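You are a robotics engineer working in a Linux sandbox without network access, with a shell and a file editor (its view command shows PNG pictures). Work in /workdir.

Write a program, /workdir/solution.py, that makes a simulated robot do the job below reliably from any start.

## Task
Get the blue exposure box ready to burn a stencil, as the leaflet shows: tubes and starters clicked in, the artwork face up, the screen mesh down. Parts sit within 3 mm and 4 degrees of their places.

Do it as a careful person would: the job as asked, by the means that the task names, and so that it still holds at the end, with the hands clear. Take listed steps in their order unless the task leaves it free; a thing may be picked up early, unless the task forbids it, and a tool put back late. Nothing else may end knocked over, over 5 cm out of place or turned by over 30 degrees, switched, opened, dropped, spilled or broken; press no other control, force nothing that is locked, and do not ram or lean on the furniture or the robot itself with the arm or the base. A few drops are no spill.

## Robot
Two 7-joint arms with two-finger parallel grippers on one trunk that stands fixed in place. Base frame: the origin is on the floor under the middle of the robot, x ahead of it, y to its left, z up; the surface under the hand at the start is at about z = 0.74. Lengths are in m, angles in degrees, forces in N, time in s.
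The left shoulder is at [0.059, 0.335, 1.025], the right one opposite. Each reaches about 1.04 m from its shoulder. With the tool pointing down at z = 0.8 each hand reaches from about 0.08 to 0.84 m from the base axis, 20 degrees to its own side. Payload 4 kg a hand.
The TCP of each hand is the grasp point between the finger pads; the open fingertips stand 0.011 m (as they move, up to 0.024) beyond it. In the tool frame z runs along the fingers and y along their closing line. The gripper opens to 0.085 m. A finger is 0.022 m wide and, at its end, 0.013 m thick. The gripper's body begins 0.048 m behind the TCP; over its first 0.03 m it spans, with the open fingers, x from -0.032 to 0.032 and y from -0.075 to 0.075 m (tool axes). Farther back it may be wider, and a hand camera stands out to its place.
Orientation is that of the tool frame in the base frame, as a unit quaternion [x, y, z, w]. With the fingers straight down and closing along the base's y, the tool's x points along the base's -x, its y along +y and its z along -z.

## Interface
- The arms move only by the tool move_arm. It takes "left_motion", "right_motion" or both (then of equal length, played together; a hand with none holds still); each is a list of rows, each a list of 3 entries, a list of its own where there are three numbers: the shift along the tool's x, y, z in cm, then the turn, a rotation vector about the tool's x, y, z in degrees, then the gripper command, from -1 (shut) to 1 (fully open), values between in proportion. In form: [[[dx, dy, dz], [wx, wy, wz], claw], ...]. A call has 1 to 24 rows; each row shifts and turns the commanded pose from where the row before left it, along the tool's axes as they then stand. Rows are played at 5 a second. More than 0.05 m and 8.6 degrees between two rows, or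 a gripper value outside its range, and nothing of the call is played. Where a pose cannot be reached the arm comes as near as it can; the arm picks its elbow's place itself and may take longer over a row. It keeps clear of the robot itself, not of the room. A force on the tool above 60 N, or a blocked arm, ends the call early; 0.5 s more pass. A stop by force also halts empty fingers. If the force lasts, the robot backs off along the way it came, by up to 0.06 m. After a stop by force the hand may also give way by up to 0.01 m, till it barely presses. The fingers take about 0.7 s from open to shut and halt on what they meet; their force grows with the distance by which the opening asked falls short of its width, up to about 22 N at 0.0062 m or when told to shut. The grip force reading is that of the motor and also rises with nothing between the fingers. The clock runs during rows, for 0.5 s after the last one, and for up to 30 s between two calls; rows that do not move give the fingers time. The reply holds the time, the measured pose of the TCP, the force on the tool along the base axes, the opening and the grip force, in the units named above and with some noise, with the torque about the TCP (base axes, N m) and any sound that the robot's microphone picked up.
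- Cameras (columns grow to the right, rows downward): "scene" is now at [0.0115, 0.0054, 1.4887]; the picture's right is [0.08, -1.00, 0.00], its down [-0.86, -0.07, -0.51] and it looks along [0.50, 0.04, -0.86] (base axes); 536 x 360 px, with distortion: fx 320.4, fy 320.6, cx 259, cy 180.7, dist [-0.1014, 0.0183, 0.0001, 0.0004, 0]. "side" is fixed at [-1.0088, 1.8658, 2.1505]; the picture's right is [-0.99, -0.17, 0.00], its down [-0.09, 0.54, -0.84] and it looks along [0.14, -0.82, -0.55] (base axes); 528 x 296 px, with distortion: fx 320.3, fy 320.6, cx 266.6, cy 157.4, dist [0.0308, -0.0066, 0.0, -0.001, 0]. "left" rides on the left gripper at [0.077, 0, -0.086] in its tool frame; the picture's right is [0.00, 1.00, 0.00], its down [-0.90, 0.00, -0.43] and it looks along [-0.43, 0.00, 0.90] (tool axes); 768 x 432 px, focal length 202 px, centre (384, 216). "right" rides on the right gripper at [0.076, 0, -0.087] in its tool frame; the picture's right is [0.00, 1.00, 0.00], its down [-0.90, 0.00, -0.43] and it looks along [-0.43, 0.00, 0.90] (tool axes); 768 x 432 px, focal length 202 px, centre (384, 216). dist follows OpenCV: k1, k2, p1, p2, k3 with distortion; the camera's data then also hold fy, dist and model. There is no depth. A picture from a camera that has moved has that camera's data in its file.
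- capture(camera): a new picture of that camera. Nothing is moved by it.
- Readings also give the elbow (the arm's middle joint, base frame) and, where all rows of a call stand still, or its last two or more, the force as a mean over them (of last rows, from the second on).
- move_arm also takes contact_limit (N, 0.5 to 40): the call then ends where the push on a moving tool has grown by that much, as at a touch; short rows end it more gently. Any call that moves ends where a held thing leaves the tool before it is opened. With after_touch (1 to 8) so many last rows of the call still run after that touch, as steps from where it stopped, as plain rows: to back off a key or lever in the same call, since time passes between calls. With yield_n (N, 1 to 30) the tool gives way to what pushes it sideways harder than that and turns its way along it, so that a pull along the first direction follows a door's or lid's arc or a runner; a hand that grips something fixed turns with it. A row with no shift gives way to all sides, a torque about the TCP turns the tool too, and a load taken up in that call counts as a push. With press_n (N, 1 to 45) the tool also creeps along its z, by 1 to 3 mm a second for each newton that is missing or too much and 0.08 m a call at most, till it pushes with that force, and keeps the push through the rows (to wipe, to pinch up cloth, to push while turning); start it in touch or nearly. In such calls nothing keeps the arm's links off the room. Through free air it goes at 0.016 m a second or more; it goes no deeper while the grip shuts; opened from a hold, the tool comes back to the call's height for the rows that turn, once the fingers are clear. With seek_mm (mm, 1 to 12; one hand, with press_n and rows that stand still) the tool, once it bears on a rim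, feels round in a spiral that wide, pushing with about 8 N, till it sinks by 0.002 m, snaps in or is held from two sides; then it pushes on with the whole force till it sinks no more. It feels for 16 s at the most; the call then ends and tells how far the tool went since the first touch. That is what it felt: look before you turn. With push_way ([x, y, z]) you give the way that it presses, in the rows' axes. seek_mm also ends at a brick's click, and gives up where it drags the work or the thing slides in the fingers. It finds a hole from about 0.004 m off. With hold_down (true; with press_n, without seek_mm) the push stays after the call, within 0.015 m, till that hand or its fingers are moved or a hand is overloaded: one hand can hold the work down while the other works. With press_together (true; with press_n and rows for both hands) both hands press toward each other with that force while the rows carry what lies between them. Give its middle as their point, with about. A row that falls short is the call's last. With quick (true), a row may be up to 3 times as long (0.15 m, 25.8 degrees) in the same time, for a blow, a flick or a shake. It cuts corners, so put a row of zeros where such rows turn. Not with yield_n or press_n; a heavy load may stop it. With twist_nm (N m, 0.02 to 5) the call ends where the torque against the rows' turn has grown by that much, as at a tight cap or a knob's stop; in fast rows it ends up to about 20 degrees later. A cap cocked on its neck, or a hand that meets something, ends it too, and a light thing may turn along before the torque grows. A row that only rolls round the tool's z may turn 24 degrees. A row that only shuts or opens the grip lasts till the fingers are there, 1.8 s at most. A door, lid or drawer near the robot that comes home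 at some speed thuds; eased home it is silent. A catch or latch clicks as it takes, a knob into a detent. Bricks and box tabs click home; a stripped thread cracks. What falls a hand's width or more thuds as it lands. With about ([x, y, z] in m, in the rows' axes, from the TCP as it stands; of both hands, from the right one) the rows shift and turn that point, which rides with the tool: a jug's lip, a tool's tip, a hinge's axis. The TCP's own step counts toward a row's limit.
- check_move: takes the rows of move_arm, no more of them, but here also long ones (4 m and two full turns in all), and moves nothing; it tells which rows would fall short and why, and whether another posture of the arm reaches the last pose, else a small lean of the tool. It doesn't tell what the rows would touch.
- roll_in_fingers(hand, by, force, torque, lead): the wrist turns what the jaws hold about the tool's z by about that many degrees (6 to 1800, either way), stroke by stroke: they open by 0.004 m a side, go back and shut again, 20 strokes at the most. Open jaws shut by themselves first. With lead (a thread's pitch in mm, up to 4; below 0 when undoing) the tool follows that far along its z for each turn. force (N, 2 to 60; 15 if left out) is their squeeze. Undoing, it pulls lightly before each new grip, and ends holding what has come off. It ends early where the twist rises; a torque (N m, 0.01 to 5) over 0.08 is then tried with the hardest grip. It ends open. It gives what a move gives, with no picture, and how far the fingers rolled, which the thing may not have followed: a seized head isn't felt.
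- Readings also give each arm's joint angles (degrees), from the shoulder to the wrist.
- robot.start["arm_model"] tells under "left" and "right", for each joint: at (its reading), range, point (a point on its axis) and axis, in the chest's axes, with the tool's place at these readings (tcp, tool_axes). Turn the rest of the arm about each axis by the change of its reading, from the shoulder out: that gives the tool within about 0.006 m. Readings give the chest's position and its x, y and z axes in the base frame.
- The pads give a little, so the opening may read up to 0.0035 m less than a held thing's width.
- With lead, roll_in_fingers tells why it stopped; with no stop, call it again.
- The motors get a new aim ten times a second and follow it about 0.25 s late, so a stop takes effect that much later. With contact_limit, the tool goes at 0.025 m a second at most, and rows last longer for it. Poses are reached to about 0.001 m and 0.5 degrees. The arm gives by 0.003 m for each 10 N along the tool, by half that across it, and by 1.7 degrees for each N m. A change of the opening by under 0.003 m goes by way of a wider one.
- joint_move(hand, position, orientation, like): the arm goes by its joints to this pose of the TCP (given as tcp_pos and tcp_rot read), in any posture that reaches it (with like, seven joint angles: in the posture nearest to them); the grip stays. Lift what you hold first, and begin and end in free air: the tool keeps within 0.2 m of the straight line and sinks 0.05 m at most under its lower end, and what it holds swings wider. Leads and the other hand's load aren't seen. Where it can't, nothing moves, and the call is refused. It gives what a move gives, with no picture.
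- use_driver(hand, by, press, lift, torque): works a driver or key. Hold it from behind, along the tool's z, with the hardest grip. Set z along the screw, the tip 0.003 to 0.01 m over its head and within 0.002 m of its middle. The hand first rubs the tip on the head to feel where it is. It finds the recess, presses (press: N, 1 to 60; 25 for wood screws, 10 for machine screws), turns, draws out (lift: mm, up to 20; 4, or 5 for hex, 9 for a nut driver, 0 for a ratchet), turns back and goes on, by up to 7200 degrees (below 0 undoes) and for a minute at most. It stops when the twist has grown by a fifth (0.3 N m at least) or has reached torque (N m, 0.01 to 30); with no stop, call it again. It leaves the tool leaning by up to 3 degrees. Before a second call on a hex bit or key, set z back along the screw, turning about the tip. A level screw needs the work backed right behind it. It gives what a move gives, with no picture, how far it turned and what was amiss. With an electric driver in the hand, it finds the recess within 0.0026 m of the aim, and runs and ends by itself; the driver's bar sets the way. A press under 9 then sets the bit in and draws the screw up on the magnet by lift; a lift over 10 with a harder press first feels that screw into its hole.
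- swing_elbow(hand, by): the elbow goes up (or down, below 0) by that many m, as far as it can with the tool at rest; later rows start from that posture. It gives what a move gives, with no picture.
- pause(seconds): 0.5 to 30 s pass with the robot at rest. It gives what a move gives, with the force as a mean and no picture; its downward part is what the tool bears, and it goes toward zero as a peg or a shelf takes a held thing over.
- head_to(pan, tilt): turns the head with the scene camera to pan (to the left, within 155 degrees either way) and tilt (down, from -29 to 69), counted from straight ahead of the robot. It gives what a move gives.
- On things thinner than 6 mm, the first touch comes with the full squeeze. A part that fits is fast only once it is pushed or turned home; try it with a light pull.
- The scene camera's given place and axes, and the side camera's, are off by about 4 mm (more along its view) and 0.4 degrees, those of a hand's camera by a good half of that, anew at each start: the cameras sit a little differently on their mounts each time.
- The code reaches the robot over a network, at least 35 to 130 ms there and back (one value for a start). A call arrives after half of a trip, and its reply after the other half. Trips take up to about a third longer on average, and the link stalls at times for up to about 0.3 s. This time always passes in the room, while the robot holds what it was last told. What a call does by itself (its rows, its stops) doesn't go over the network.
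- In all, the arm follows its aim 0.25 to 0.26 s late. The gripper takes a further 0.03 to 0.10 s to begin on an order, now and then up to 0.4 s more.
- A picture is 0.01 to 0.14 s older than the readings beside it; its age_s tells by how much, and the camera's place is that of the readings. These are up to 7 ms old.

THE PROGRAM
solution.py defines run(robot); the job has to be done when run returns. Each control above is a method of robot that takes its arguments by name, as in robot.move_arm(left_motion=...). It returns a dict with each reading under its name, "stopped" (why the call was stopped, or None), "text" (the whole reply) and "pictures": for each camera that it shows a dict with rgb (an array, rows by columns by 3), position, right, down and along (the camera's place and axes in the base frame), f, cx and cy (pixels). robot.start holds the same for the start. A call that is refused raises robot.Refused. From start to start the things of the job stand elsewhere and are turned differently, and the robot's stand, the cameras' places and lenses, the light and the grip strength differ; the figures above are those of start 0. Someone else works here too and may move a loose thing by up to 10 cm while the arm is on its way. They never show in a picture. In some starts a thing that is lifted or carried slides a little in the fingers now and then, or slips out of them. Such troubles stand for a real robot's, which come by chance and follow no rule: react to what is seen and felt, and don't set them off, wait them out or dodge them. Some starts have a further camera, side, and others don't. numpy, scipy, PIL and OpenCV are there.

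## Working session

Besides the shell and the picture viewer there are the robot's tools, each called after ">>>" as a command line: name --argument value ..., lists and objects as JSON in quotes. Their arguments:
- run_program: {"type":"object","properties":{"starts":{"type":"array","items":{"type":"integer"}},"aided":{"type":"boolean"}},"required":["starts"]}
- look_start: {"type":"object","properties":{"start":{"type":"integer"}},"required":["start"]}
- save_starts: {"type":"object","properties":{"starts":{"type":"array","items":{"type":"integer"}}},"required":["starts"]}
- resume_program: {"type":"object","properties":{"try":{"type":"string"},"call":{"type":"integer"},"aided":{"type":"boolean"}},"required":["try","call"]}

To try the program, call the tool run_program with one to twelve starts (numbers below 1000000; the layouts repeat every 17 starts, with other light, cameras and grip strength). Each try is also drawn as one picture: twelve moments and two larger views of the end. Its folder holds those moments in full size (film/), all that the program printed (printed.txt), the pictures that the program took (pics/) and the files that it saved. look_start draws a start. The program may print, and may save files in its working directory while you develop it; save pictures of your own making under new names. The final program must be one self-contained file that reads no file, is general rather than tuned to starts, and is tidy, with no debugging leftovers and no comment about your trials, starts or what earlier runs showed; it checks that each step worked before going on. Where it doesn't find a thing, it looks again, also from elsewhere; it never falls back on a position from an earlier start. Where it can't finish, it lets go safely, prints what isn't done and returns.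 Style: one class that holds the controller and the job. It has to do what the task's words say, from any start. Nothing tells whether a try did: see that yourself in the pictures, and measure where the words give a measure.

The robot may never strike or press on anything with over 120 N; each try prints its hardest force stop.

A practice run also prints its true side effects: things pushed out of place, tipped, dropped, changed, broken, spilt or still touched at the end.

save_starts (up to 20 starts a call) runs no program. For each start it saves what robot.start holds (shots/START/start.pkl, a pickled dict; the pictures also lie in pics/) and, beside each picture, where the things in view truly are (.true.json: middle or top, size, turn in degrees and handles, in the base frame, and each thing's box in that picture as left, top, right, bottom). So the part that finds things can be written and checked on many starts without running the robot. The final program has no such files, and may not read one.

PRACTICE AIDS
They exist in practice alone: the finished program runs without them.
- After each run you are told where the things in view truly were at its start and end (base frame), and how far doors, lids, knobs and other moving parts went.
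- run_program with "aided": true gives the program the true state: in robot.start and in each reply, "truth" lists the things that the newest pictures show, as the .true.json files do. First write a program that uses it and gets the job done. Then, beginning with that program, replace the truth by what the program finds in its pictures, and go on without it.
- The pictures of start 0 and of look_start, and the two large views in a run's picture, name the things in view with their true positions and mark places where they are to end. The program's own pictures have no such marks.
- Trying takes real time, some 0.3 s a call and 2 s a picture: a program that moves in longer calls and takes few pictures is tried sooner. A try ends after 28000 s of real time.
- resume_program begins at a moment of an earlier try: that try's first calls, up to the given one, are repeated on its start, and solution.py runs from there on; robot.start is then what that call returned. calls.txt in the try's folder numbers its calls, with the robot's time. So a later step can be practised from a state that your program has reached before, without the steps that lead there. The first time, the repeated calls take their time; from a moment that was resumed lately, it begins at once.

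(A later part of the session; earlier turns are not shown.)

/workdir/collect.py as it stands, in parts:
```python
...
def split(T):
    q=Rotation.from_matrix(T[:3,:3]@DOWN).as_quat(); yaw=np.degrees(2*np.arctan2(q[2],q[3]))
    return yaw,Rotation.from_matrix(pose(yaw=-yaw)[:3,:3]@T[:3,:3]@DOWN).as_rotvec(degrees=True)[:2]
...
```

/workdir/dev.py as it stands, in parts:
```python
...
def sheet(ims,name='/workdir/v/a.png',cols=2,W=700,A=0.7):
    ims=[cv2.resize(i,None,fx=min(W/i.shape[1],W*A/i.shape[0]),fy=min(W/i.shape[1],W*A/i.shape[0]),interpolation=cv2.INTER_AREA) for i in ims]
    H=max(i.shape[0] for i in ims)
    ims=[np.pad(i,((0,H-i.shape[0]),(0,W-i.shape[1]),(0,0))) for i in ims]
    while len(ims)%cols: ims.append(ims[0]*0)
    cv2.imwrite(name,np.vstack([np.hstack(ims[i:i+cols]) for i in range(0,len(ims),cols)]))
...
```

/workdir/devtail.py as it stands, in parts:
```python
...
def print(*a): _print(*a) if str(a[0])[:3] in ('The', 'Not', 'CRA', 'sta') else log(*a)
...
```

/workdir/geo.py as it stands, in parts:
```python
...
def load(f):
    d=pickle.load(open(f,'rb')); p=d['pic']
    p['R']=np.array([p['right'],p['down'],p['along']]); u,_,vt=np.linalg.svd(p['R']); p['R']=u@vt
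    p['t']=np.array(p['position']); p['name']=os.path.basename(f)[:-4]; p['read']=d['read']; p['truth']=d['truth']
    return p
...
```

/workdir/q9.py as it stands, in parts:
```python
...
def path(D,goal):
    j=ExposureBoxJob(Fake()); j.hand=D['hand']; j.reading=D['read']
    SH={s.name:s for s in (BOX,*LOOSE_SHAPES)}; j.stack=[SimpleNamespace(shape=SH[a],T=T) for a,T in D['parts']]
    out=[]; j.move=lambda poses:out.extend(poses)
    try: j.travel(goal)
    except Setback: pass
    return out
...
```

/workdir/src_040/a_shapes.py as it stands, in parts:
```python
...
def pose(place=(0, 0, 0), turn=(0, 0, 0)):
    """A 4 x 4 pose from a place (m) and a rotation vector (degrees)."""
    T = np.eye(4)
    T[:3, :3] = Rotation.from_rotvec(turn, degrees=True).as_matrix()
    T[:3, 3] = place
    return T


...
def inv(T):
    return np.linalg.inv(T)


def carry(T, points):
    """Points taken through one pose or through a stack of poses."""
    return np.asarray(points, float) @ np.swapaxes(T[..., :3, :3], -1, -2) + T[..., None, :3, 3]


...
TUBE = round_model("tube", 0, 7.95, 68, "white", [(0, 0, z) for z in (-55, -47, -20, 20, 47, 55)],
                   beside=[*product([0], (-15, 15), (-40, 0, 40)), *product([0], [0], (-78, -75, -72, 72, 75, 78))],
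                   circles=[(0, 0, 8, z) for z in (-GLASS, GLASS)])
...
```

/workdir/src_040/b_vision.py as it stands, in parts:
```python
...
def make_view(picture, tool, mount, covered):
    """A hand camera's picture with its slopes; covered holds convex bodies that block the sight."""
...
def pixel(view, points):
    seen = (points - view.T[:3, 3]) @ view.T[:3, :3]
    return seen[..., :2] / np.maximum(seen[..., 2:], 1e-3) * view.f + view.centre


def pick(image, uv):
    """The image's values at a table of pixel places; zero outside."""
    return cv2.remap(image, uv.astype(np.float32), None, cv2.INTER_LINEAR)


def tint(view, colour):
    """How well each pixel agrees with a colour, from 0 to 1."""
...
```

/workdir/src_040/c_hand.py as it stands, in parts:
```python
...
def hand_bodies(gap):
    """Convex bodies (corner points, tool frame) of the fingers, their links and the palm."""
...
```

>>> run_program --starts '[130,131,132,133,134,135]'

```text
start 130: the program ran to its end; ended at 877 s after 525 calls; force stops 0; side effects: none; picture: runs/040_start130/film.png
truly, at the start (base frame, m): exposure box middle [0.575, -0.072, 0.771], turned -95.0 degrees; window deck middle [0.607, 0.333, 0.773], turned -150.0 degrees; artwork plate middle [0.428, 0.28, 0.761], turned -89.0 degrees; coated screen middle [0.553, -0.504, 0.76], turned -152.0 degrees; pressure pad middle [0.48, -0.323, 0.775], turned -89.0 degrees; ring weight middle [0.401, 0.018, 0.75], turned 45.0 degrees; ring weight middle [0.366, 0.384, 0.758], turned -107.0 degrees; lamp tube middle [0.394, -0.134, 0.748], turned -108.0 degrees; lamp tube middle [0.406, -0.299, 0.76], turned -86.0 degrees; lamp starter middle [0.316, -0.485, 0.758], turned 25.0 degrees;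 lamp starter middle [0.363, -0.389, 0.766], turned -26.0 degrees; deck board middle [0.528, 0.282, 0.749], turned -89.0 degrees; lamp board middle [0.516, -0.362, 0.75], turned -89.0 degrees; leaflet middle [0.854, -0.058, 0.873], turned -88.0 degrees
truly, at the end (base frame, m): exposure box middle [0.575, -0.072, 0.771], turned -95.0 degrees; window deck middle [0.575, -0.072, 0.81], turned 84.0 degrees; artwork plate middle [0.575, -0.072, 0.805], turned -96.0 degrees; coated screen middle [0.576, -0.071, 0.818], turned -96.0 degrees; pressure pad middle [0.575, -0.072, 0.837], turned 85.0 degrees; ring weight middle [0.58, -0.029, 0.843], turned 50.0 degrees; ring weight middle [0.572, -0.114, 0.843], turned 54.0 degrees; lamp tube middle [0.579, -0.072, 0.774], turned 84.0 degrees; green t-shirt middle [0.548, 0.588, 0.766]; lamp board middle [0.516, -0.362, 0.75], turned -89.0 degrees; deck board middle [0.528, 0.282, 0.749], turned -89.0 degrees
Tube clicked in: 0.7 mm, 0.4 degrees off.
Tube clicked in: 1.6 mm, 0.8 degrees off.
Starter clicked in: 0.5 mm, 0.0 degrees off.
Starter clicked in: 0.5 mm, 0.0 degrees off.
Setback: the deck slipped out of the fingers.
Deck in place: 0.2 mm, 0.1 degrees off.
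Artwork in place: 0.9 mm, 0.1 degrees off.
Screen in place: 1.0 mm, 0.1 degrees off.
Pad in place: 1.7 mm, 0.1 degrees off.
Weight in place: 1.7 mm, 0.0 degrees off.
Weight in place: 1.0 mm, 0.0 degrees off.
The box is ready.

start 131: the program ran to its end; ended at 826 s after 509 calls; force stops 0; side effects: none; picture: runs/040_start131/film.png
truly, at the start (base frame, m): exposure box middle [0.404, -0.014, 0.771], turned -162.0 degrees; window deck middle [0.508, 0.332, 0.773], turned 2.0 degrees; artwork plate middle [0.292, 0.329, 0.761], turned -91.0 degrees; coated screen middle [0.557, -0.362, 0.767], turned -177.0 degrees; pressure pad middle [0.375, -0.271, 0.775], turned -90.0 degrees; ring weight middle [0.251, 0.156, 0.75], turned 20.0 degrees; ring weight middle [0.578, 0.138, 0.75], turned 84.0 degrees; lamp tube middle [0.256, -0.27, 0.76], turned -90.0 degrees; lamp tube middle [0.308, -0.493, 0.748], turned -175.0 degrees; lamp starter middle [0.412, -0.157, 0.758], turned 172.0 degrees; lamp starter middle [0.504, -0.523, 0.758], turned -51.0 degrees; lamp board middle [0.409, -0.311, 0.75], turned -90.0 degrees; leaflet middle [0.742, 0.003, 0.873], turned -98.0 degrees; deck board middle [0.392, 0.328, 0.749], turned -91.0 degrees
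truly, at the end (base frame, m): exposure box middle [0.404, -0.014, 0.771], turned -162.0 degrees; window deck middle [0.404, -0.014, 0.81], turned 18.0 degrees; artwork plate middle [0.403, -0.014, 0.805], turned 18.0 degrees; coated screen middle [0.403, -0.015, 0.818], turned -162.0 degrees; pressure pad middle [0.403, -0.014, 0.837], turned -162.0 degrees; ring weight middle [0.445, -0.001, 0.843], turned 9.0 degrees; ring weight middle [0.363, -0.027, 0.843], turned 94.0 degrees; lamp tube middle [0.406, -0.018, 0.774], turned -162.0 degrees; lamp tube middle [0.419, -0.057, 0.774], turned -162.0 degrees; green t-shirt middle [0.448, 0.637, 0.766]; lamp board middle [0.409, -0.311, 0.75], turned -90.0 degrees; deck board middle [0.392, 0.328, 0.749], turned -91.0 degrees
Tube clicked in: 0.1 mm, 0.8 degrees off.
Tube clicked in: 0.4 mm, 1.4 degrees off.
Starter clicked in: 0.5 mm, 0.0 degrees off.
Starter clicked in: 0.7 mm, 0.0 degrees off.
Deck in place: 0.2 mm, 0.1 degrees off.
Artwork in place: 0.7 mm, 0.1 degrees off.
Screen in place: 0.5 mm, 0.1 degrees off.
Pad in place: 2.7 mm, 1.1 degrees off.
Weight in place: 0.9 mm, 0.0 degrees off.
Weight in place: 0.8 mm, 0.0 degrees off.
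The box is ready.

start 132: the program ran to its end; ended at 813 s after 504 calls; force stops 0; side effects: none; picture: runs/040_start132/film.png
truly, at the start (base frame, m): exposure box middle [0.571, 0.153, 0.771], turned -4.0 degrees; window deck middle [0.71, 0.451, 0.769], turned 79.0 degrees; artwork plate middle [0.451, 0.405, 0.761], turned -91.0 degrees; coated screen middle [0.707, -0.232, 0.768], turned -15.0 degrees; pressure pad middle [0.544, -0.159, 0.775], turned -92.0 degrees; ring weight middle [0.451, 0.597, 0.75], turned -88.0 degrees; ring weight middle [0.546, 0.588, 0.75], turned -28.0 degrees; lamp tube middle [0.415, -0.021, 0.753], turned -89.0 degrees; lamp tube middle [0.447, -0.269, 0.756], turned 175.0 degrees; lamp starter middle [0.445, -0.378, 0.758], turned 68.0 degrees; lamp starter middle [0.369, -0.152, 0.758], turned 141.0 degrees; lamp board middle [0.577, -0.201, 0.75], turned -92.0 degrees; deck board middle [0.551, 0.403, 0.749], turned -91.0 degrees
truly, at the end (base frame, m): exposure box middle [0.571, 0.153, 0.771], turned -4.0 degrees; window deck middle [0.571, 0.154, 0.81], turned -4.0 degrees; artwork plate middle [0.571, 0.153, 0.805], turned 176.0 degrees; coated screen middle [0.57, 0.154, 0.818], turned -4.0 degrees; pressure pad middle [0.57, 0.154, 0.837], turned -4.0 degrees; ring weight middle [0.613, 0.151, 0.843], turned -60.0 degrees; ring weight middle [0.528, 0.157, 0.843], turned -86.0 degrees; lamp tube middle [0.574, 0.199, 0.774], turned -4.0 degrees; lamp tube middle [0.572, 0.157, 0.775], turned 176.0 degrees; lamp starter middle [0.612, 0.104, 0.773], turned 124.0 degrees; lamp starter middle [0.523, 0.111, 0.773], turned 102.0 degrees; deck board middle [0.551, 0.403, 0.749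], turned -91.0 degrees; lamp board middle [0.577, -0.201, 0.75], turned -92.0 degrees; green t-shirt middle [0.598, 0.738, 0.766]
Tube clicked in: 0.7 mm, 0.8 degrees off.
Tube clicked in: 0.3 mm, 1.1 degrees off.
Starter clicked in: 0.6 mm, 0.0 degrees off.
Starter clicked in: 1.1 mm, 0.0 degrees off.
Deck in place: 0.5 mm, 0.1 degrees off.
Artwork in place: 0.7 mm, 0.0 degrees off.
Screen in place: 0.6 mm, 0.1 degrees off.
Pad in place: 1.4 mm, 2.0 degrees off.
Weight in place: 0.6 mm, 0.0 degrees off.
Weight in place: 1.0 mm, 0.0 degrees off.
The box is ready.

start 133: the program ran to its end; ended at 1097 s after 638 calls; force stops 0; side effects: none; picture: runs/040_start133/film.png
truly, at the start (base frame, m): exposure box middle [0.642, 0.022, 0.771], turned 171.0 degrees; window deck middle [0.626, 0.245, 0.773], turned 10.0 degrees; artwork plate middle [0.464, 0.288, 0.761], turned -81.0 degrees; coated screen middle [0.605, -0.444, 0.76], turned -79.0 degrees; pressure pad middle [0.576, -0.169, 0.775], turned -74.0 degrees; ring weight middle [0.502, 0.417, 0.758], turned 82.0 degrees; ring weight middle [0.382, 0.329, 0.757], turned -51.0 degrees; lamp tube middle [0.398, -0.034, 0.748], turned -114.0 degrees; lamp tube middle [0.528, -0.283, 0.756], turned -2.0 degrees; lamp starter middle [0.4, -0.422, 0.766], turned 156.0 degrees; lamp starter middle [0.471, -0.115, 0.758], turned 130.0 degrees; lamp board middle [0.561, -0.306, 0.75], turned -88.0 degrees; deck board middle [0.563, 0.303, 0.749], turned -81.0 degrees
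truly, at the end (base frame, m): exposure box middle [0.64, 0.02, 0.771], turned 171.0 degrees; window deck middle [0.64, 0.019, 0.81], turned -9.0 degrees; artwork plate middle [0.64, 0.02, 0.805], turned -9.0 degrees; coated screen middle [0.64, 0.02, 0.818], turned -9.0 degrees; pressure pad middle [0.64, 0.02, 0.837], turned -9.0 degrees; ring weight middle [0.683, 0.014, 0.843], turned 100.0 degrees; ring weight middle [0.597, 0.027, 0.843], turned -23.0 degrees; lamp tube middle [0.633, -0.026, 0.774], turned -9.0 degrees; lamp tube middle [0.64, 0.016, 0.775], turned -9.0 degrees; lamp board middle [0.561, -0.306, 0.75], turned -88.0 degrees; green t-shirt middle [0.598, 0.638, 0.766]; deck board middle [0.563, 0.303, 0.749], turned -81.0 degrees
Tube clicked in: 0.3 mm, 0.9 degrees off.
Tube clicked in: 0.7 mm, 1.3 degrees off.
Setback: the starter didn't go into its seat.
Starter clicked in: 1.2 mm, 0.0 degrees off.
Starter clicked in: 0.8 mm, 0.0 degrees off.
Deck in place: 0.8 mm, 0.1 degrees off.
Artwork in place: 0.6 mm, 0.0 degrees off.
Screen in place: 0.8 mm, 0.0 degrees off.
Pad in place: 1.0 mm, 0.0 degrees off.
Weight in place: 1.3 mm, 0.0 degrees off.
Weight in place: 1.4 mm, 0.0 degrees off.
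The box is ready.

start 134: the program ran to its end; ended at 885 s after 526 calls; force stops 0; side effects: none; picture: runs/040_start134/film.png
truly, at the start (base frame, m): exposure box middle [0.548, 0.15, 0.771], turned 12.0 degrees; window deck middle [0.757, 0.458, 0.773], turned 71.0 degrees; artwork plate middle [0.525, 0.403, 0.761], turned -90.0 degrees; coated screen middle [0.741, -0.253, 0.768], turned 179.0 degrees; pressure pad middle [0.625, -0.414, 0.772], turned 50.0 degrees; ring weight middle [0.48, 0.602, 0.75], turned 162.0 degrees; ring weight middle [0.589, 0.312, 0.758], turned -175.0 degrees; lamp tube middle [0.475, -0.183, 0.76], turned -95.0 degrees; lamp tube middle [0.596, -0.049, 0.748], turned -176.0 degrees; lamp starter middle [0.592, 0.014, 0.758], turned 56.0 degrees; lamp starter middle [0.416, -0.293, 0.758], turned -49.0 degrees; lamp board middle [0.624, -0.236, 0.75], turned -95.0 degrees; deck board middle [0.625, 0.403, 0.749], turned -90.0 degrees
truly, at the end (base frame, m): exposure box middle [0.548, 0.15, 0.771], turned 12.0 degrees; window deck middle [0.548, 0.15, 0.81], turned 11.0 degrees; artwork plate middle [0.547, 0.15, 0.805], turned 12.0 degrees; coated screen middle [0.547, 0.15, 0.818], turned -169.0 degrees; pressure pad middle [0.547, 0.15, 0.837], turned -169.0 degrees; ring weight middle [0.589, 0.158, 0.843], turned 79.0 degrees; ring weight middle [0.505, 0.141, 0.843], turned 129.0 degrees; lamp tube middle [0.538, 0.195, 0.774], turned -169.0 degrees; deck board middle [0.625, 0.403, 0.749], turned -90.0 degrees; lamp board middle [0.624, -0.236, 0.75], turned -95.0 degrees; green t-shirt middle [0.648, 0.738, 0.766]
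Tube clicked in: 1.6 mm, 2.3 degrees off.
Tube clicked in: 2.6 mm, 2.1 degrees off.
Starter clicked in: 1.1 mm, 2.3 degrees off.
Starter clicked in: 0.7 mm, 0.0 degrees off.
Deck in place: 0.5 mm, 0.0 degrees off.
Artwork in place: 0.6 mm, 0.1 degrees off.
Screen in place: 0.9 mm, 0.2 degrees off.
Pad in place: 1.8 mm, 0.1 degrees off.
Weight in place: 1.5 mm, 0.0 degrees off.
Weight in place: 1.2 mm, 0.0 degrees off.
The box is ready.

start 135: the program ran to its end; ended at 814 s after 502 calls; force stops 0; side effects: none; picture: runs/040_start135/film.png
truly, at the start (base frame, m): exposure box middle [0.688, 0.026, 0.771], turned -107.0 degrees; window deck middle [0.679, 0.407, 0.773], turned 69.0 degrees; artwork plate middle [0.494, 0.373, 0.761], turned -92.0 degrees; coated screen middle [0.774, -0.36, 0.768], turned -37.0 degrees; pressure pad middle [0.54, -0.418, 0.774], turned 18.0 degrees; ring weight middle [0.431, 0.444, 0.758], turned -165.0 degrees; ring weight middle [0.569, 0.205, 0.75], turned -94.0 degrees; lamp tube middle [0.478, -0.226, 0.76], turned -97.0 degrees; lamp tube middle [0.559, -0.218, 0.756], turned -96.0 degrees; lamp starter middle [0.498, -0.322, 0.766], turned -100.0 degrees; lamp starter middle [0.469, -0.072, 0.758], turned 113.0 degrees; lamp board middle [0.625, -0.283, 0.75], turned -97.0 degrees; deck board middle [0.593, 0.369, 0.749], turned -92.0 degrees
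truly, at the end (base frame, m): exposure box middle [0.688, 0.026, 0.771], turned -107.0 degrees; window deck middle [0.688, 0.026, 0.81], turned 73.0 degrees; artwork plate middle [0.689, 0.026, 0.805], turned 73.0 degrees; coated screen middle [0.688, 0.025, 0.818], turned 73.0 degrees; pressure pad middle [0.689, 0.026, 0.837], turned 72.0 degrees; ring weight middle [0.701, 0.067, 0.843], turned -39.0 degrees; ring weight middle [0.676, -0.015, 0.843], turned -123.0 degrees; lamp tube middle [0.732, 0.012, 0.774], turned -107.0 degrees; lamp tube middle [0.692, 0.024, 0.774], turned -107.0 degrees; deck board middle [0.593, 0.369, 0.749], turned -92.0 degrees; lamp board middle [0.625, -0.283, 0.75], turned -97.0 degrees; green t-shirt middle [0.648, 0.688, 0.766]
Tube clicked in: 1.0 mm, 0.4 degrees off.
Tube clicked in: 0.8 mm, 0.3 degrees off.
Starter clicked in: 0.4 mm, 0.0 degrees off.
Starter clicked in: 0.8 mm, 1.5 degrees off.
Deck in place: 0.7 mm, 0.1 degrees off.
Artwork in place: 0.9 mm, 0.1 degrees off.
Screen in place: 1.0 mm, 0.0 degrees off.
Pad in place: 1.8 mm, 0.1 degrees off.
Weight in place: 1.0 mm, 0.0 degrees off.
Weight in place: 0.6 mm, 0.0 degrees off.
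The box is ready.
```

```bash
cd /workdir; cat chk.py; python chk.py 040 130:0.575,-0.072,-95 131:0.404,-0.014,-162 132:0.571,0.153,-4 133:0.640,0.020,171 134:0.548,0.150,12 135:0.688,0.026,-107
```

```text
# chk.py RUN start:x,y,yaw ... : nominal seats of tubes/starters and artwork drawn on the program's pictures (unaided runs)
from dev import *
import json
ims=[]
for a in sys.argv[2:]:
    s,p=a.split(':'); x,y,yaw=map(float,p.split(',')); B=pose([x,y,TABLE],[0,0,yaw]); d=f'runs/{sys.argv[1]}_start{s}/pics/'
    V=[]
    for f in sorted(glob.glob(d+'*_left.json')+glob.glob(d+'*_right.json'))[16:]:
        J=json.load(open(f))
        if np.linalg.norm(np.array(J['position'])-B[:3,3])>0.33: continue
        J['rgb']=cv2.imread(f[:-4]+'png')[:,:,::-1]; v=make_view(J,np.eye(4),np.zeros(6),[]); v.raw=J['rgb']; v.n=os.path.basename(f)[:3]
        u=pixel(v,B[:3,3][None])[0]
        if abs(u[0]-384)<250 and 20<u[1]<330: V.append(v)
    items=[(st.shape,B@st.T) for st in SEATS[:4]]; rated=[]
    for v in V:
        g=min(coloured(carry(T,sh.tints[0][1]),'green',[v],(),0) for sh,T in items[2:])
        if g>0.15:
            Bv=measure(BOX,B,[v],items,spread(1,4)); its=[(st.shape,Bv.T@st.T) for st in SEATS[:4]]
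            sc=[fit(sh,T,[v],[(BOX,Bv.T)],spread(0.01,0.01)).score for sh,T in its]
            rated.append((min(sc)+0.1*sum(sc),v,Bv.T,its))
    _,v,Bv,its=max(rated,key=first)
    im=draw(v,[(BOX,Bv)],S=3); pad=np.zeros_like(v.free); v.free=v.free*1
    U=pixel(v,carry(Bv,BOX.points)); im=draw(v,its,S=3,crop=False,others=[(BOX,Bv)]); lo=np.maximum((U.min(0)-4)*3,0).astype(int); hi=((U.max(0)+4)*3).astype(int); im=im[lo[1]:hi[1],lo[0]:hi[0]].copy()
    cv2.putText(im,s+':'+v.n,(3,25),0,0.9,(0,0,255),2); ims.append(im)
    print(s,v.n,*['%s %.1fmm %.1f'%(sh.name,*misplacement(sh,fit(sh,T,[v],[(BOX,Bv)],spread(3,(1.5,1.5,1.5))).T,T)) for sh,T in its],sep=' | ')
sheet(ims,cols=3,W=500,A=0.8)
130 | 251 | tube 0.9mm 0.3 | tube 0.5mm 0.1 | starter 0.4mm 1.0 | starter 0.3mm 2.1
131 | 289 | tube 0.5mm 0.3 | tube 1.1mm 0.7 | starter 0.6mm 1.5 | starter 1.3mm 1.0
132 | 310 | tube 0.5mm 0.5 | tube 0.3mm 0.8 | starter 1.3mm 1.3 | starter 1.8mm 1.2
133 | 428 | tube 0.5mm 0.3 | tube 1.2mm 1.3 | starter 0.6mm 2.7 | starter 0.5mm 2.6
134 | 282 | tube 0.8mm 0.4 | tube 0.5mm 1.5 | starter 1.1mm 1.5 | starter 1.1mm 1.1
135 | 274 | tube 1.0mm 0.4 | tube 1.0mm 1.5 | starter 0.5mm 2.0 | starter 0.7mm 0.7
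```

View /workdir/v/a.png

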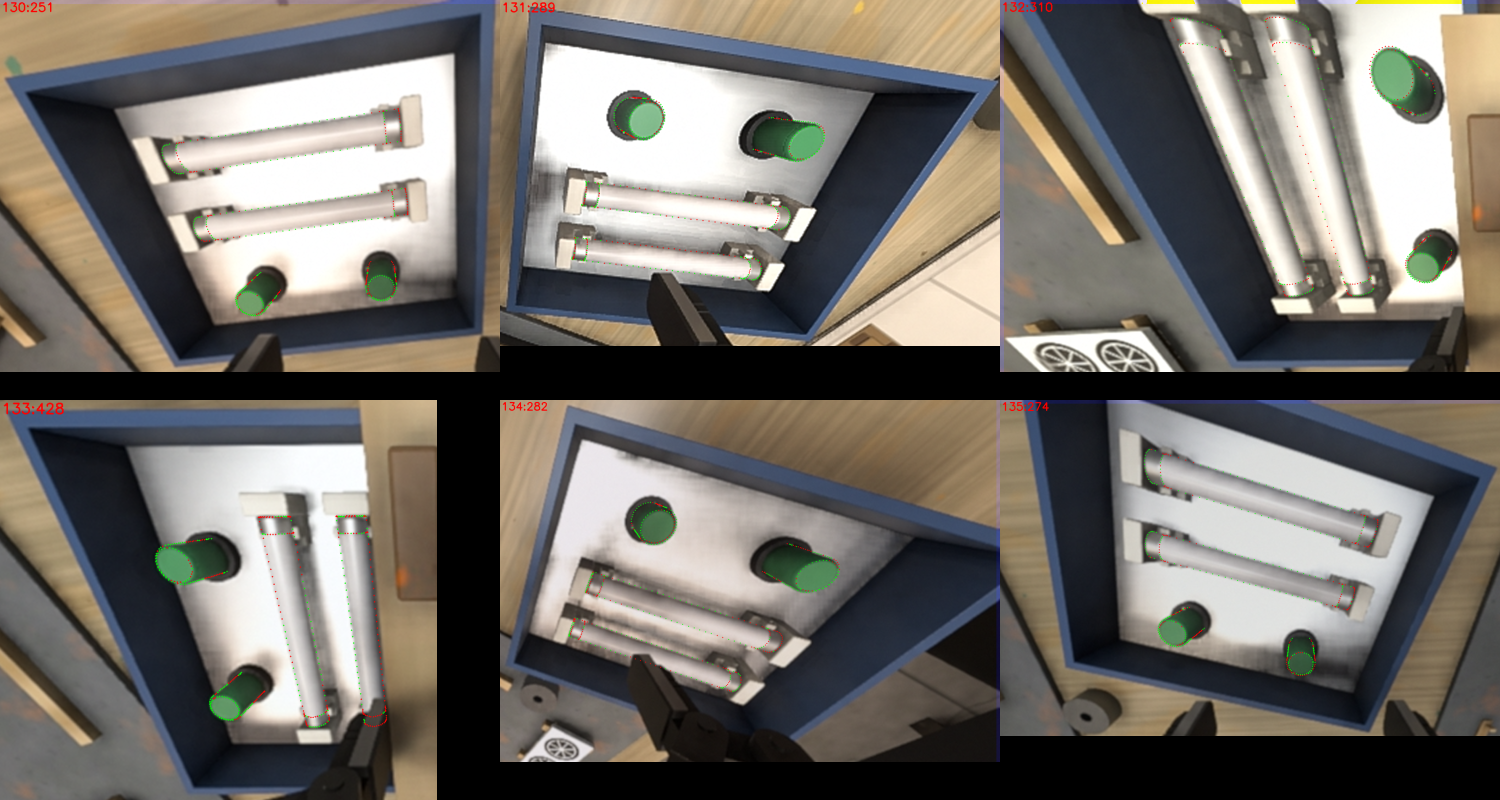

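>>> run_program --starts '[136,137,138,139,140,141]'

```text
start 136: the program ran to its end; ended at 926 s after 582 calls; force stops 0; side effects: none; picture: runs/041_start136/film.png
truly, at the start (base frame, m): exposure box middle [0.469, 0.058, 0.771], turned 92.0 degrees; window deck middle [0.65, 0.48, 0.773], turned -120.0 degrees; artwork plate middle [0.462, 0.41, 0.761], turned -90.0 degrees; coated screen middle [0.656, -0.209, 0.768], turned -91.0 degrees; pressure pad middle [0.698, 0.045, 0.767], turned 90.0 degrees; ring weight middle [0.411, 0.533, 0.758], turned 10.0 degrees; ring weight middle [0.693, 0.186, 0.75], turned 7.0 degrees; lamp tube middle [0.406, -0.166, 0.76], turned -91.0 degrees; lamp tube middle [0.56, -0.345, 0.755], turned 97.0 degrees; lamp starter middle [0.467, -0.432, 0.758], turned 155.0 degrees; lamp starter middle [0.472, -0.369, 0.758], turned 23.0 degrees; deck board middle [0.562, 0.41, 0.749], turned -90.0 degrees; lamp board middle [0.559, -0.208, 0.75], turned -91.0 degrees; leaflet middle [0.877, 0.099, 0.873], turned -83.0 degrees
truly, at the end (base frame, m): exposure box middle [0.469, 0.058, 0.771], turned 92.0 degrees; window deck middle [0.469, 0.058, 0.81], turned 92.0 degrees; artwork plate middle [0.47, 0.059, 0.805], turned 92.0 degrees; coated screen middle [0.469, 0.058, 0.818], turned -89.0 degrees; pressure pad middle [0.469, 0.058, 0.837], turned 92.0 degrees; ring weight middle [0.468, 0.101, 0.843], turned -85.0 degrees; ring weight middle [0.471, 0.015, 0.843], turned 9.0 degrees; deck board middle [0.562, 0.41, 0.749], turned -90.0 degrees; lamp board middle [0.558, -0.208, 0.75], turned -90.0 degrees; green t-shirt middle [0.598, 0.737, 0.766]
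Tube clicked in: 2.4 mm, 1.1 degrees off.
Tube clicked in: 1.1 mm, 2.0 degrees off.
Starter clicked in: 0.5 mm, 2.0 degrees off.
Starter clicked in: 1.2 mm, 1.8 degrees off.
Deck in place: 0.8 mm, 0.0 degrees off.
Artwork in place: 1.3 mm, 0.1 degrees off.
Screen in place: 1.1 mm, 0.2 degrees off.
Pad to be redone: 3.5 mm, 1.6 degrees off.
Pad in place: 1.7 mm, 2.4 degrees off.
Weight in place: 1.4 mm, 0.0 degrees off.
Weight in place: 1.2 mm, 0.0 degrees off.
The box is ready.

start 137: the program ran to its end; ended at 798 s after 482 calls; force stops 0; side effects: none; picture: runs/041_start137/film.png
truly, at the start (base frame, m): exposure box middle [0.506, 0.072, 0.771], turned 165.0 degrees; window deck middle [0.632, 0.376, 0.773], turned 100.0 degrees; artwork plate middle [0.464, 0.387, 0.761], turned -85.0 degrees; coated screen middle [0.65, -0.21, 0.768], turned -87.0 degrees; pressure pad middle [0.516, -0.178, 0.775], turned -87.0 degrees; ring weight middle [0.547, 0.582, 0.75], turned 26.0 degrees; ring weight middle [0.42, 0.249, 0.757], turned -169.0 degrees; lamp tube middle [0.392, -0.315, 0.756], turned 92.0 degrees; lamp tube middle [0.517, -0.384, 0.753], turned 61.0 degrees; lamp starter middle [0.473, -0.276, 0.766], turned 139.0 degrees; lamp starter middle [0.627, -0.337, 0.766], turned -152.0 degrees; lamp board middle [0.553, -0.216, 0.75], turned -87.0 degrees; deck board middle [0.564, 0.395, 0.749], turned -85.0 degrees
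truly, at the end (base frame, m): exposure box middle [0.506, 0.072, 0.771], turned 165.0 degrees; window deck middle [0.506, 0.072, 0.81], turned -15.0 degrees; artwork plate middle [0.506, 0.073, 0.805], turned -15.0 degrees; coated screen middle [0.506, 0.072, 0.818], turned 165.0 degrees; pressure pad middle [0.506, 0.073, 0.837], turned 165.0 degrees; ring weight middle [0.465, 0.084, 0.843], turned -99.0 degrees; ring weight middle [0.547, 0.061, 0.843], turned 98.0 degrees; lamp tube middle [0.505, 0.069, 0.774], turned 165.0 degrees; lamp tube middle [0.494, 0.028, 0.774], turned -15.0 degrees; deck board middle [0.564, 0.395, 0.749], turned -85.0 degrees; lamp board middle [0.553, -0.216, 0.75], turned -87.0 degrees; green t-shirt middle [0.598, 0.738, 0.766]
Tube clicked in: 0.5 mm, 0.3 degrees off.
Tube clicked in: 0.5 mm, 1.3 degrees off.
Starter clicked in: 0.4 mm, 0.0 degrees off.
Starter clicked in: 0.6 mm, 0.0 degrees off.
Deck in place: 0.3 mm, 0.1 degrees off.
Artwork in place: 0.9 mm, 0.0 degrees off.
Screen in place: 0.5 mm, 0.2 degrees off.
Pad in place: 0.6 mm, 0.2 degrees off.
Weight in place: 0.9 mm, 0.0 degrees off.
Weight in place: 1.3 mm, 0.0 degrees off.
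The box is ready.

start 138: the program ran to its end; ended at 857 s after 514 calls; force stops 0; side effects: none; picture: runs/041_start138/film.png
truly, at the start (base frame, m): exposure box middle [0.576, 0.113, 0.771], turned -56.0 degrees; window deck middle [0.718, 0.434, 0.77], turned -6.0 degrees; artwork plate middle [0.462, 0.41, 0.761], turned -90.0 degrees; coated screen middle [0.727, -0.28, 0.767], turned -33.0 degrees; pressure pad middle [0.524, -0.195, 0.775], turned -81.0 degrees; ring weight middle [0.444, 0.595, 0.75], turned -25.0 degrees; ring weight middle [0.393, 0.198, 0.75], turned -171.0 degrees; lamp tube middle [0.562, -0.036, 0.748], turned 10.0 degrees; lamp tube middle [0.48, -0.339, 0.756], turned -79.0 degrees; lamp starter middle [0.412, -0.23, 0.766], turned 101.0 degrees; lamp starter middle [0.412, 0.061, 0.758], turned 80.0 degrees; deck board middle [0.562, 0.41, 0.749], turned -90.0 degrees; lamp board middle [0.565, -0.229, 0.75], turned -81.0 degrees; leaflet middle [0.875, 0.109, 0.873], turned -87.0 degrees
truly, at the end (base frame, m): exposure box middle [0.576, 0.113, 0.771], turned -56.0 degrees; window deck middle [0.576, 0.114, 0.81], turned -56.0 degrees; artwork plate middle [0.576, 0.114, 0.805], turned 124.0 degrees; coated screen middle [0.576, 0.114, 0.818], turned -56.0 degrees; pressure pad middle [0.576, 0.114, 0.837], turned -55.0 degrees; ring weight middle [0.551, 0.15, 0.843], turned -33.0 degrees; ring weight middle [0.601, 0.079, 0.843], turned 46.0 degrees; deck board middle [0.562, 0.41, 0.749], turned -90.0 degrees; lamp board middle [0.565, -0.229, 0.75], turned -81.0 degrees; green t-shirt middle [0.598, 0.737, 0.766]
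Tube clicked in: 1.4 mm, 0.6 degrees off.
Tube clicked in: 0.6 mm, 0.6 degrees off.
Starter clicked in: 0.7 mm, 0.0 degrees off.
Starter clicked in: 1.1 mm, 1.5 degrees off.
Deck in place: 1.0 mm, 0.0 degrees off.
Artwork in place: 0.9 mm, 0.0 degrees off.
Screen in place: 1.0 mm, 0.3 degrees off.
Pad in place: 1.5 mm, 0.3 degrees off.
Setback: the weight isn't where it was.
Weight in place: 1.3 mm, 0.0 degrees off.
Weight in place: 1.8 mm, 0.0 degrees off.
The box is ready.

start 139: the program ran to its end; ended at 2943 s after 1432 calls; force stops 0; side effects: none; picture: runs/041_start139/film.png
truly, at the start (base frame, m): exposure box middle [0.391, 0.131, 0.771], turned 105.0 degrees; window deck middle [0.571, 0.471, 0.773], turned 126.0 degrees; artwork plate middle [0.383, 0.406, 0.761], turned -89.0 degrees; coated screen middle [0.667, -0.227, 0.764], turned 179.0 degrees; pressure pad middle [0.446, -0.174, 0.775], turned -91.0 degrees; ring weight middle [0.376, 0.53, 0.758], turned -53.0 degrees; ring weight middle [0.621, 0.282, 0.758], turned -124.0 degrees; lamp tube middle [0.327, -0.171, 0.76], turned -91.0 degrees; lamp tube middle [0.413, -0.382, 0.748], turned -9.0 degrees; lamp starter middle [0.377, -0.056, 0.758], turned -139.0 degrees; lamp starter middle [0.532, 0.065, 0.758], turned 142.0 degrees; lamp board middle [0.48, -0.215, 0.75], turned -91.0 degrees; deck board middle [0.483, 0.407, 0.749], turned -89.0 degrees; leaflet middle [0.798, 0.099, 0.873], turned -96.0 degrees
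truly, at the end (base frame, m): exposure box middle [0.391, 0.131, 0.771], turned 105.0 degrees; window deck middle [0.571, 0.471, 0.773], turned 126.0 degrees; artwork plate middle [0.383, 0.406, 0.761], turned -89.0 degrees; coated screen middle [0.667, -0.227, 0.764], turned 179.0 degrees; pressure pad middle [0.446, -0.174, 0.775], turned -91.0 degrees; ring weight middle [0.376, 0.53, 0.758], turned -53.0 degrees; ring weight middle [0.621, 0.282, 0.758], turned -124.0 degrees; lamp tube middle [0.346, 0.119, 0.774], turned -75.0 degrees; lamp tube middle [0.413, -0.382, 0.748], turned -9.0 degrees; lamp starter middle [0.377, -0.056, 0.758], turned -139.0 degrees; lamp starter middle [0.532, 0.065, 0.758], turned 142.0 degrees; deck board middle [0.483, 0.407, 0.749], turned -89.0 degrees; lamp board middle [0.48, -0.215, 0.75], turned -91.0 degrees; green t-shirt middle [0.498, 0.737, 0.766]
Setback: no tube was found.
Setback: the tube isn't where it was.
Setback: no tube was found.
Setback: the tube isn't where it was.
Tube clicked in: 0.2 mm, 0.9 degrees off.
Setback: no tube was found.
Setback: no tube was found.
Setback: the tube isn't where it was.
Setback: no tube was found.
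Setback: no tube was found.
Setback: no tube was found.
Setback: no tube was found.
Setback: no tube was found.
Setback: the tube isn't where it was.
Setback: no tube was found.
Not done: tube, starter, starter, deck, artwork, screen, pad, weight, weight (no tube was found).

start 140: the program ran to its end; ended at 829 s after 517 calls; force stops 0; side effects: none; picture: runs/041_start140/film.png
truly, at the start (base frame, m): exposure box middle [0.591, 0.051, 0.771], turned 58.0 degrees; window deck middle [0.631, 0.376, 0.773], turned -165.0 degrees; artwork plate middle [0.463, 0.352, 0.761], turned -89.0 degrees; coated screen middle [0.663, -0.28, 0.768], turned -90.0 degrees; pressure pad middle [0.531, -0.276, 0.775], turned 92.0 degrees; ring weight middle [0.386, 0.48, 0.756], turned 114.0 degrees; ring weight middle [0.614, 0.534, 0.75], turned -18.0 degrees; lamp tube middle [0.365, -0.145, 0.748], turned -87.0 degrees; lamp tube middle [0.547, -0.102, 0.748], turned 180.0 degrees; lamp starter middle [0.616, -0.409, 0.766], turned 54.0 degrees; lamp starter middle [0.398, -0.268, 0.766], turned 161.0 degrees; deck board middle [0.563, 0.353, 0.749], turned -89.0 degrees; lamp board middle [0.566, -0.28, 0.75], turned -90.0 degrees
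truly, at the end (base frame, m): exposure box middle [0.591, 0.051, 0.771], turned 58.0 degrees; window deck middle [0.591, 0.051, 0.81], turned 58.0 degrees; artwork plate middle [0.591, 0.05, 0.805], turned 59.0 degrees; coated screen middle [0.591, 0.05, 0.818], turned -122.0 degrees; pressure pad middle [0.591, 0.051, 0.837], turned -121.0 degrees; ring weight middle [0.568, 0.014, 0.843], turned -163.0 degrees; ring weight middle [0.614, 0.088, 0.843], turned -99.0 degrees; lamp tube middle [0.552, 0.076, 0.774], turned -121.0 degrees; lamp tube middle [0.588, 0.054, 0.775], turned -122.0 degrees; lamp board middle [0.566, -0.28, 0.75], turned -90.0 degrees; deck board middle [0.563, 0.353, 0.749], turned -89.0 degrees; green t-shirt middle [0.598, 0.688, 0.766]
Tube clicked in: 1.2 mm, 1.0 degrees off.
Tube clicked in: 0.3 mm, 1.4 degrees off.
Starter clicked in: 0.2 mm, 0.0 degrees off.
Starter clicked in: 0.7 mm, 0.0 degrees off.
Deck in place: 0.6 mm, 0.1 degrees off.
Artwork in place: 1.2 mm, 0.0 degrees off.
Screen in place: 0.4 mm, 0.0 degrees off.
Pad to be redone: 3.8 mm, 1.3 degrees off.
Pad in place: 1.6 mm, 1.7 degrees off.
Weight in place: 1.3 mm, 0.0 degrees off.
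Weight in place: 1.2 mm, 0.0 degrees off.
The box is ready.

start 141: the program ran to its end; ended at 958 s after 566 calls; force stops 0; side effects: none; picture: runs/041_start141/film.png
truly, at the start (base frame, m): exposure box middle [0.46, 0.06, 0.771], turned -101.0 degrees; window deck middle [0.461, 0.357, 0.773], turned -89.0 degrees; artwork plate middle [0.333, 0.355, 0.761], turned -90.0 degrees; coated screen middle [0.474, -0.413, 0.76], turned -132.0 degrees; pressure pad middle [0.399, -0.219, 0.775], turned -87.0 degrees; ring weight middle [0.264, 0.381, 0.758], turned -17.0 degrees; ring weight middle [0.408, 0.518, 0.75], turned 139.0 degrees; lamp tube middle [0.303, -0.159, 0.758], turned 82.0 degrees; lamp tube middle [0.517, -0.091, 0.748], turned 172.0 degrees; lamp starter middle [0.296, -0.315, 0.766], turned 2.0 degrees; lamp starter middle [0.278, -0.442, 0.758], turned 173.0 degrees; lamp board middle [0.436, -0.257, 0.75], turned -87.0 degrees; deck board middle [0.433, 0.354, 0.749], turned -90.0 degrees; leaflet middle [0.77, 0.067, 0.873], turned -93.0 degrees
truly, at the end (base frame, m): exposure box middle [0.46, 0.06, 0.771], turned -101.0 degrees; window deck middle [0.459, 0.06, 0.81], turned 79.0 degrees; artwork plate middle [0.46, 0.06, 0.805], turned -101.0 degrees; coated screen middle [0.46, 0.06, 0.818], turned -101.0 degrees; pressure pad middle [0.459, 0.06, 0.837], turned -102.0 degrees; ring weight middle [0.469, 0.102, 0.843], turned 35.0 degrees; ring weight middle [0.451, 0.018, 0.843], turned -68.0 degrees; lamp tube middle [0.505, 0.051, 0.774], turned 79.0 degrees; deck board middle [0.433, 0.354, 0.749], turned -90.0 degrees; green t-shirt middle [0.448, 0.687, 0.766]; lamp board middle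 [0.436, -0.257, 0.75], turned -87.0 degrees; blue ink pot middle [0.772, -0.57, 0.784], turned -111.0 degrees
Tube clicked in: 0.7 mm, 0.3 degrees off.
Tube clicked in: 2.0 mm, 1.2 degrees off.
Starter clicked in: 0.4 mm, 0.0 degrees off.
Starter clicked in: 0.5 mm, 0.0 degrees off.
Setback: the deck slipped out of the fingers.
Deck in place: 0.7 mm, 0.0 degrees off.
Artwork in place: 0.6 mm, 0.0 degrees off.
Screen in place: 0.8 mm, 0.2 degrees off.
Pad in place: 1.9 mm, 2.4 degrees off.
Weight in place: 0.9 mm, 0.0 degrees off.
Weight in place: 1.1 mm, 0.0 degrees off.
The box is ready.
```

```bash
cd /workdir
ls runs/041_start139/pics | head -60 | tr '\n' ' '; cat > q29.py <<'EOF'
from dev import *
import json
def pv(run,lo=0,hi=10**6,mount=None):
    V=[]
    for f in sorted(glob.glob(f'runs/{run}/pics/*_left.json')+glob.glob(f'runs/{run}/pics/*_right.json'),key=lambda f:int(os.path.basename(f).split('_')[0])):
        n=int(os.path.basename(f).split('_')[0])
        if not lo<=n<=hi: continue
        J=json.load(open(f)); J['rgb']=cv2.imread(f[:-4]+'png')[:,:,::-1]; h='left' if 'left' in f else 'right'
        C=pose(J['position']); C[:3,:3]=np.c_[J['right'],J['down'],J['along']]
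        M=pose([0.077,0,-0.086]); M[:3,:3]=np.c_[[0,1,0],[-0.902,0,-0.431],[-0.431,0,0.902]]; tool=C@inv(M)
        v=make_view(J,tool,np.zeros(6) if mount is None else mount[h],[carry(tool,b) for b in hand_bodies(85)]); v.raw=J['rgb']; v.n=n; v.hand=h; V.append(v)
    return V
if __name__=='__main__':
    V=pv('041_start139',1,90); print([(v.n,v.hand[0]) for v in V])
    T=pose([0.413,-0.382,0.748],[0,0,-9])@pose(turn=(0,90,0)); ims=[]
    for v in V:
        u=pixel(v,T[:3,3][None])[0]
        if v.hand=='right' and 30<u[0]<740 and 20<u[1]<400 and len(ims)<6:
            x,y=int(np.clip(u[0]-110,0,548)),int(np.clip(u[1]-80,0,272)); ims.append(cv2.resize(v.raw[y:y+160,x:x+220,::-1],None,fx=2,fy=2))
            p=pixel(v,carry(T,TUBE.tints[0][1])); print(v.n,pick(v.rgb,p[None])[0].round().tolist()[1:4],pick(tint(v,'white'),p[None]).round(2))
    sheet(ims,cols=3,W=440,A=0.73)
EOF
python q29.py
```

```text
000_left.json 000_left.png 000_right.json 000_right.png 000_scene.json 000_scene.png 000_side.json 000_side.png 018_left.json 018_left.png 020_left.json 020_left.png 023_left.json 023_left.png 026_left.json 026_left.png 029_left.json 029_left.png 032_left.json 032_left.png 037_right.json 037_right.png 039_right.json 039_right.png 042_right.json 042_right.png 045_right.json 045_right.png 048_right.json 048_right.png 051_right.json 051_right.png 058_left.json 058_left.png 062_left.json 062_left.png 066_left.json 066_left.png 069_left.json 069_left.png 081_right.json 081_right.png 085_right.json 085_right.png 088_right.json 088_right.png 093_right.json 093_right.png 1001_right.json 1001_right.png 1004_right.json 1004_right.png 1006_right.json 1006_right.png 1009_right.json 1009_right.png 1011_right.json 1011_right.png 1016_left.json 1016_left.png [(18, 'l'), (20, 'l'), (23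, 'l'), (26, 'l'), (29, 'l'), (32, 'l'), (37, 'r'), (39, 'r'), (42, 'r'), (45, 'r'), (48, 'r'), (51, 'r'), (58, 'l'), (62, 'l'), (66, 'l'), (69, 'l'), (81, 'r'), (85, 'r'), (88, 'r')]
37 [[234.0, 197.0, 180.0], [242.0, 205.0, 188.0], [244.0, 208.0, 191.0]] [[0.07 0.07 0.07 0.09 0.1  0.11]]
39 [[254.0, 225.0, 205.0], [255.0, 230.0, 210.0], [254.0, 225.0, 206.0]] [[0.15 0.17 0.25 0.2  0.31 0.34]]
42 [[253.0, 216.0, 197.0], [253.0, 218.0, 199.0], [248.0, 210.0, 191.0]] [[0.12 0.09 0.1  0.07 0.06 0.08]]
45 [[252.0, 223.0, 202.0], [253.0, 223.0, 203.0], [250.0, 214.0, 194.0]] [[0.15 0.17 0.15 0.09 0.1  0.12]]
48 [[228.0, 194.0, 177.0], [244.0, 207.0, 189.0], [240.0, 209.0, 190.0]] [[0.08 0.08 0.08 0.13 0.1  0.08]]
51 [[250.0, 221.0, 202.0], [249.0, 222.0, 203.0], [245.0, 220.0, 201.0]] [[0.2  0.17 0.22 0.25 0.15 0.13]]
```

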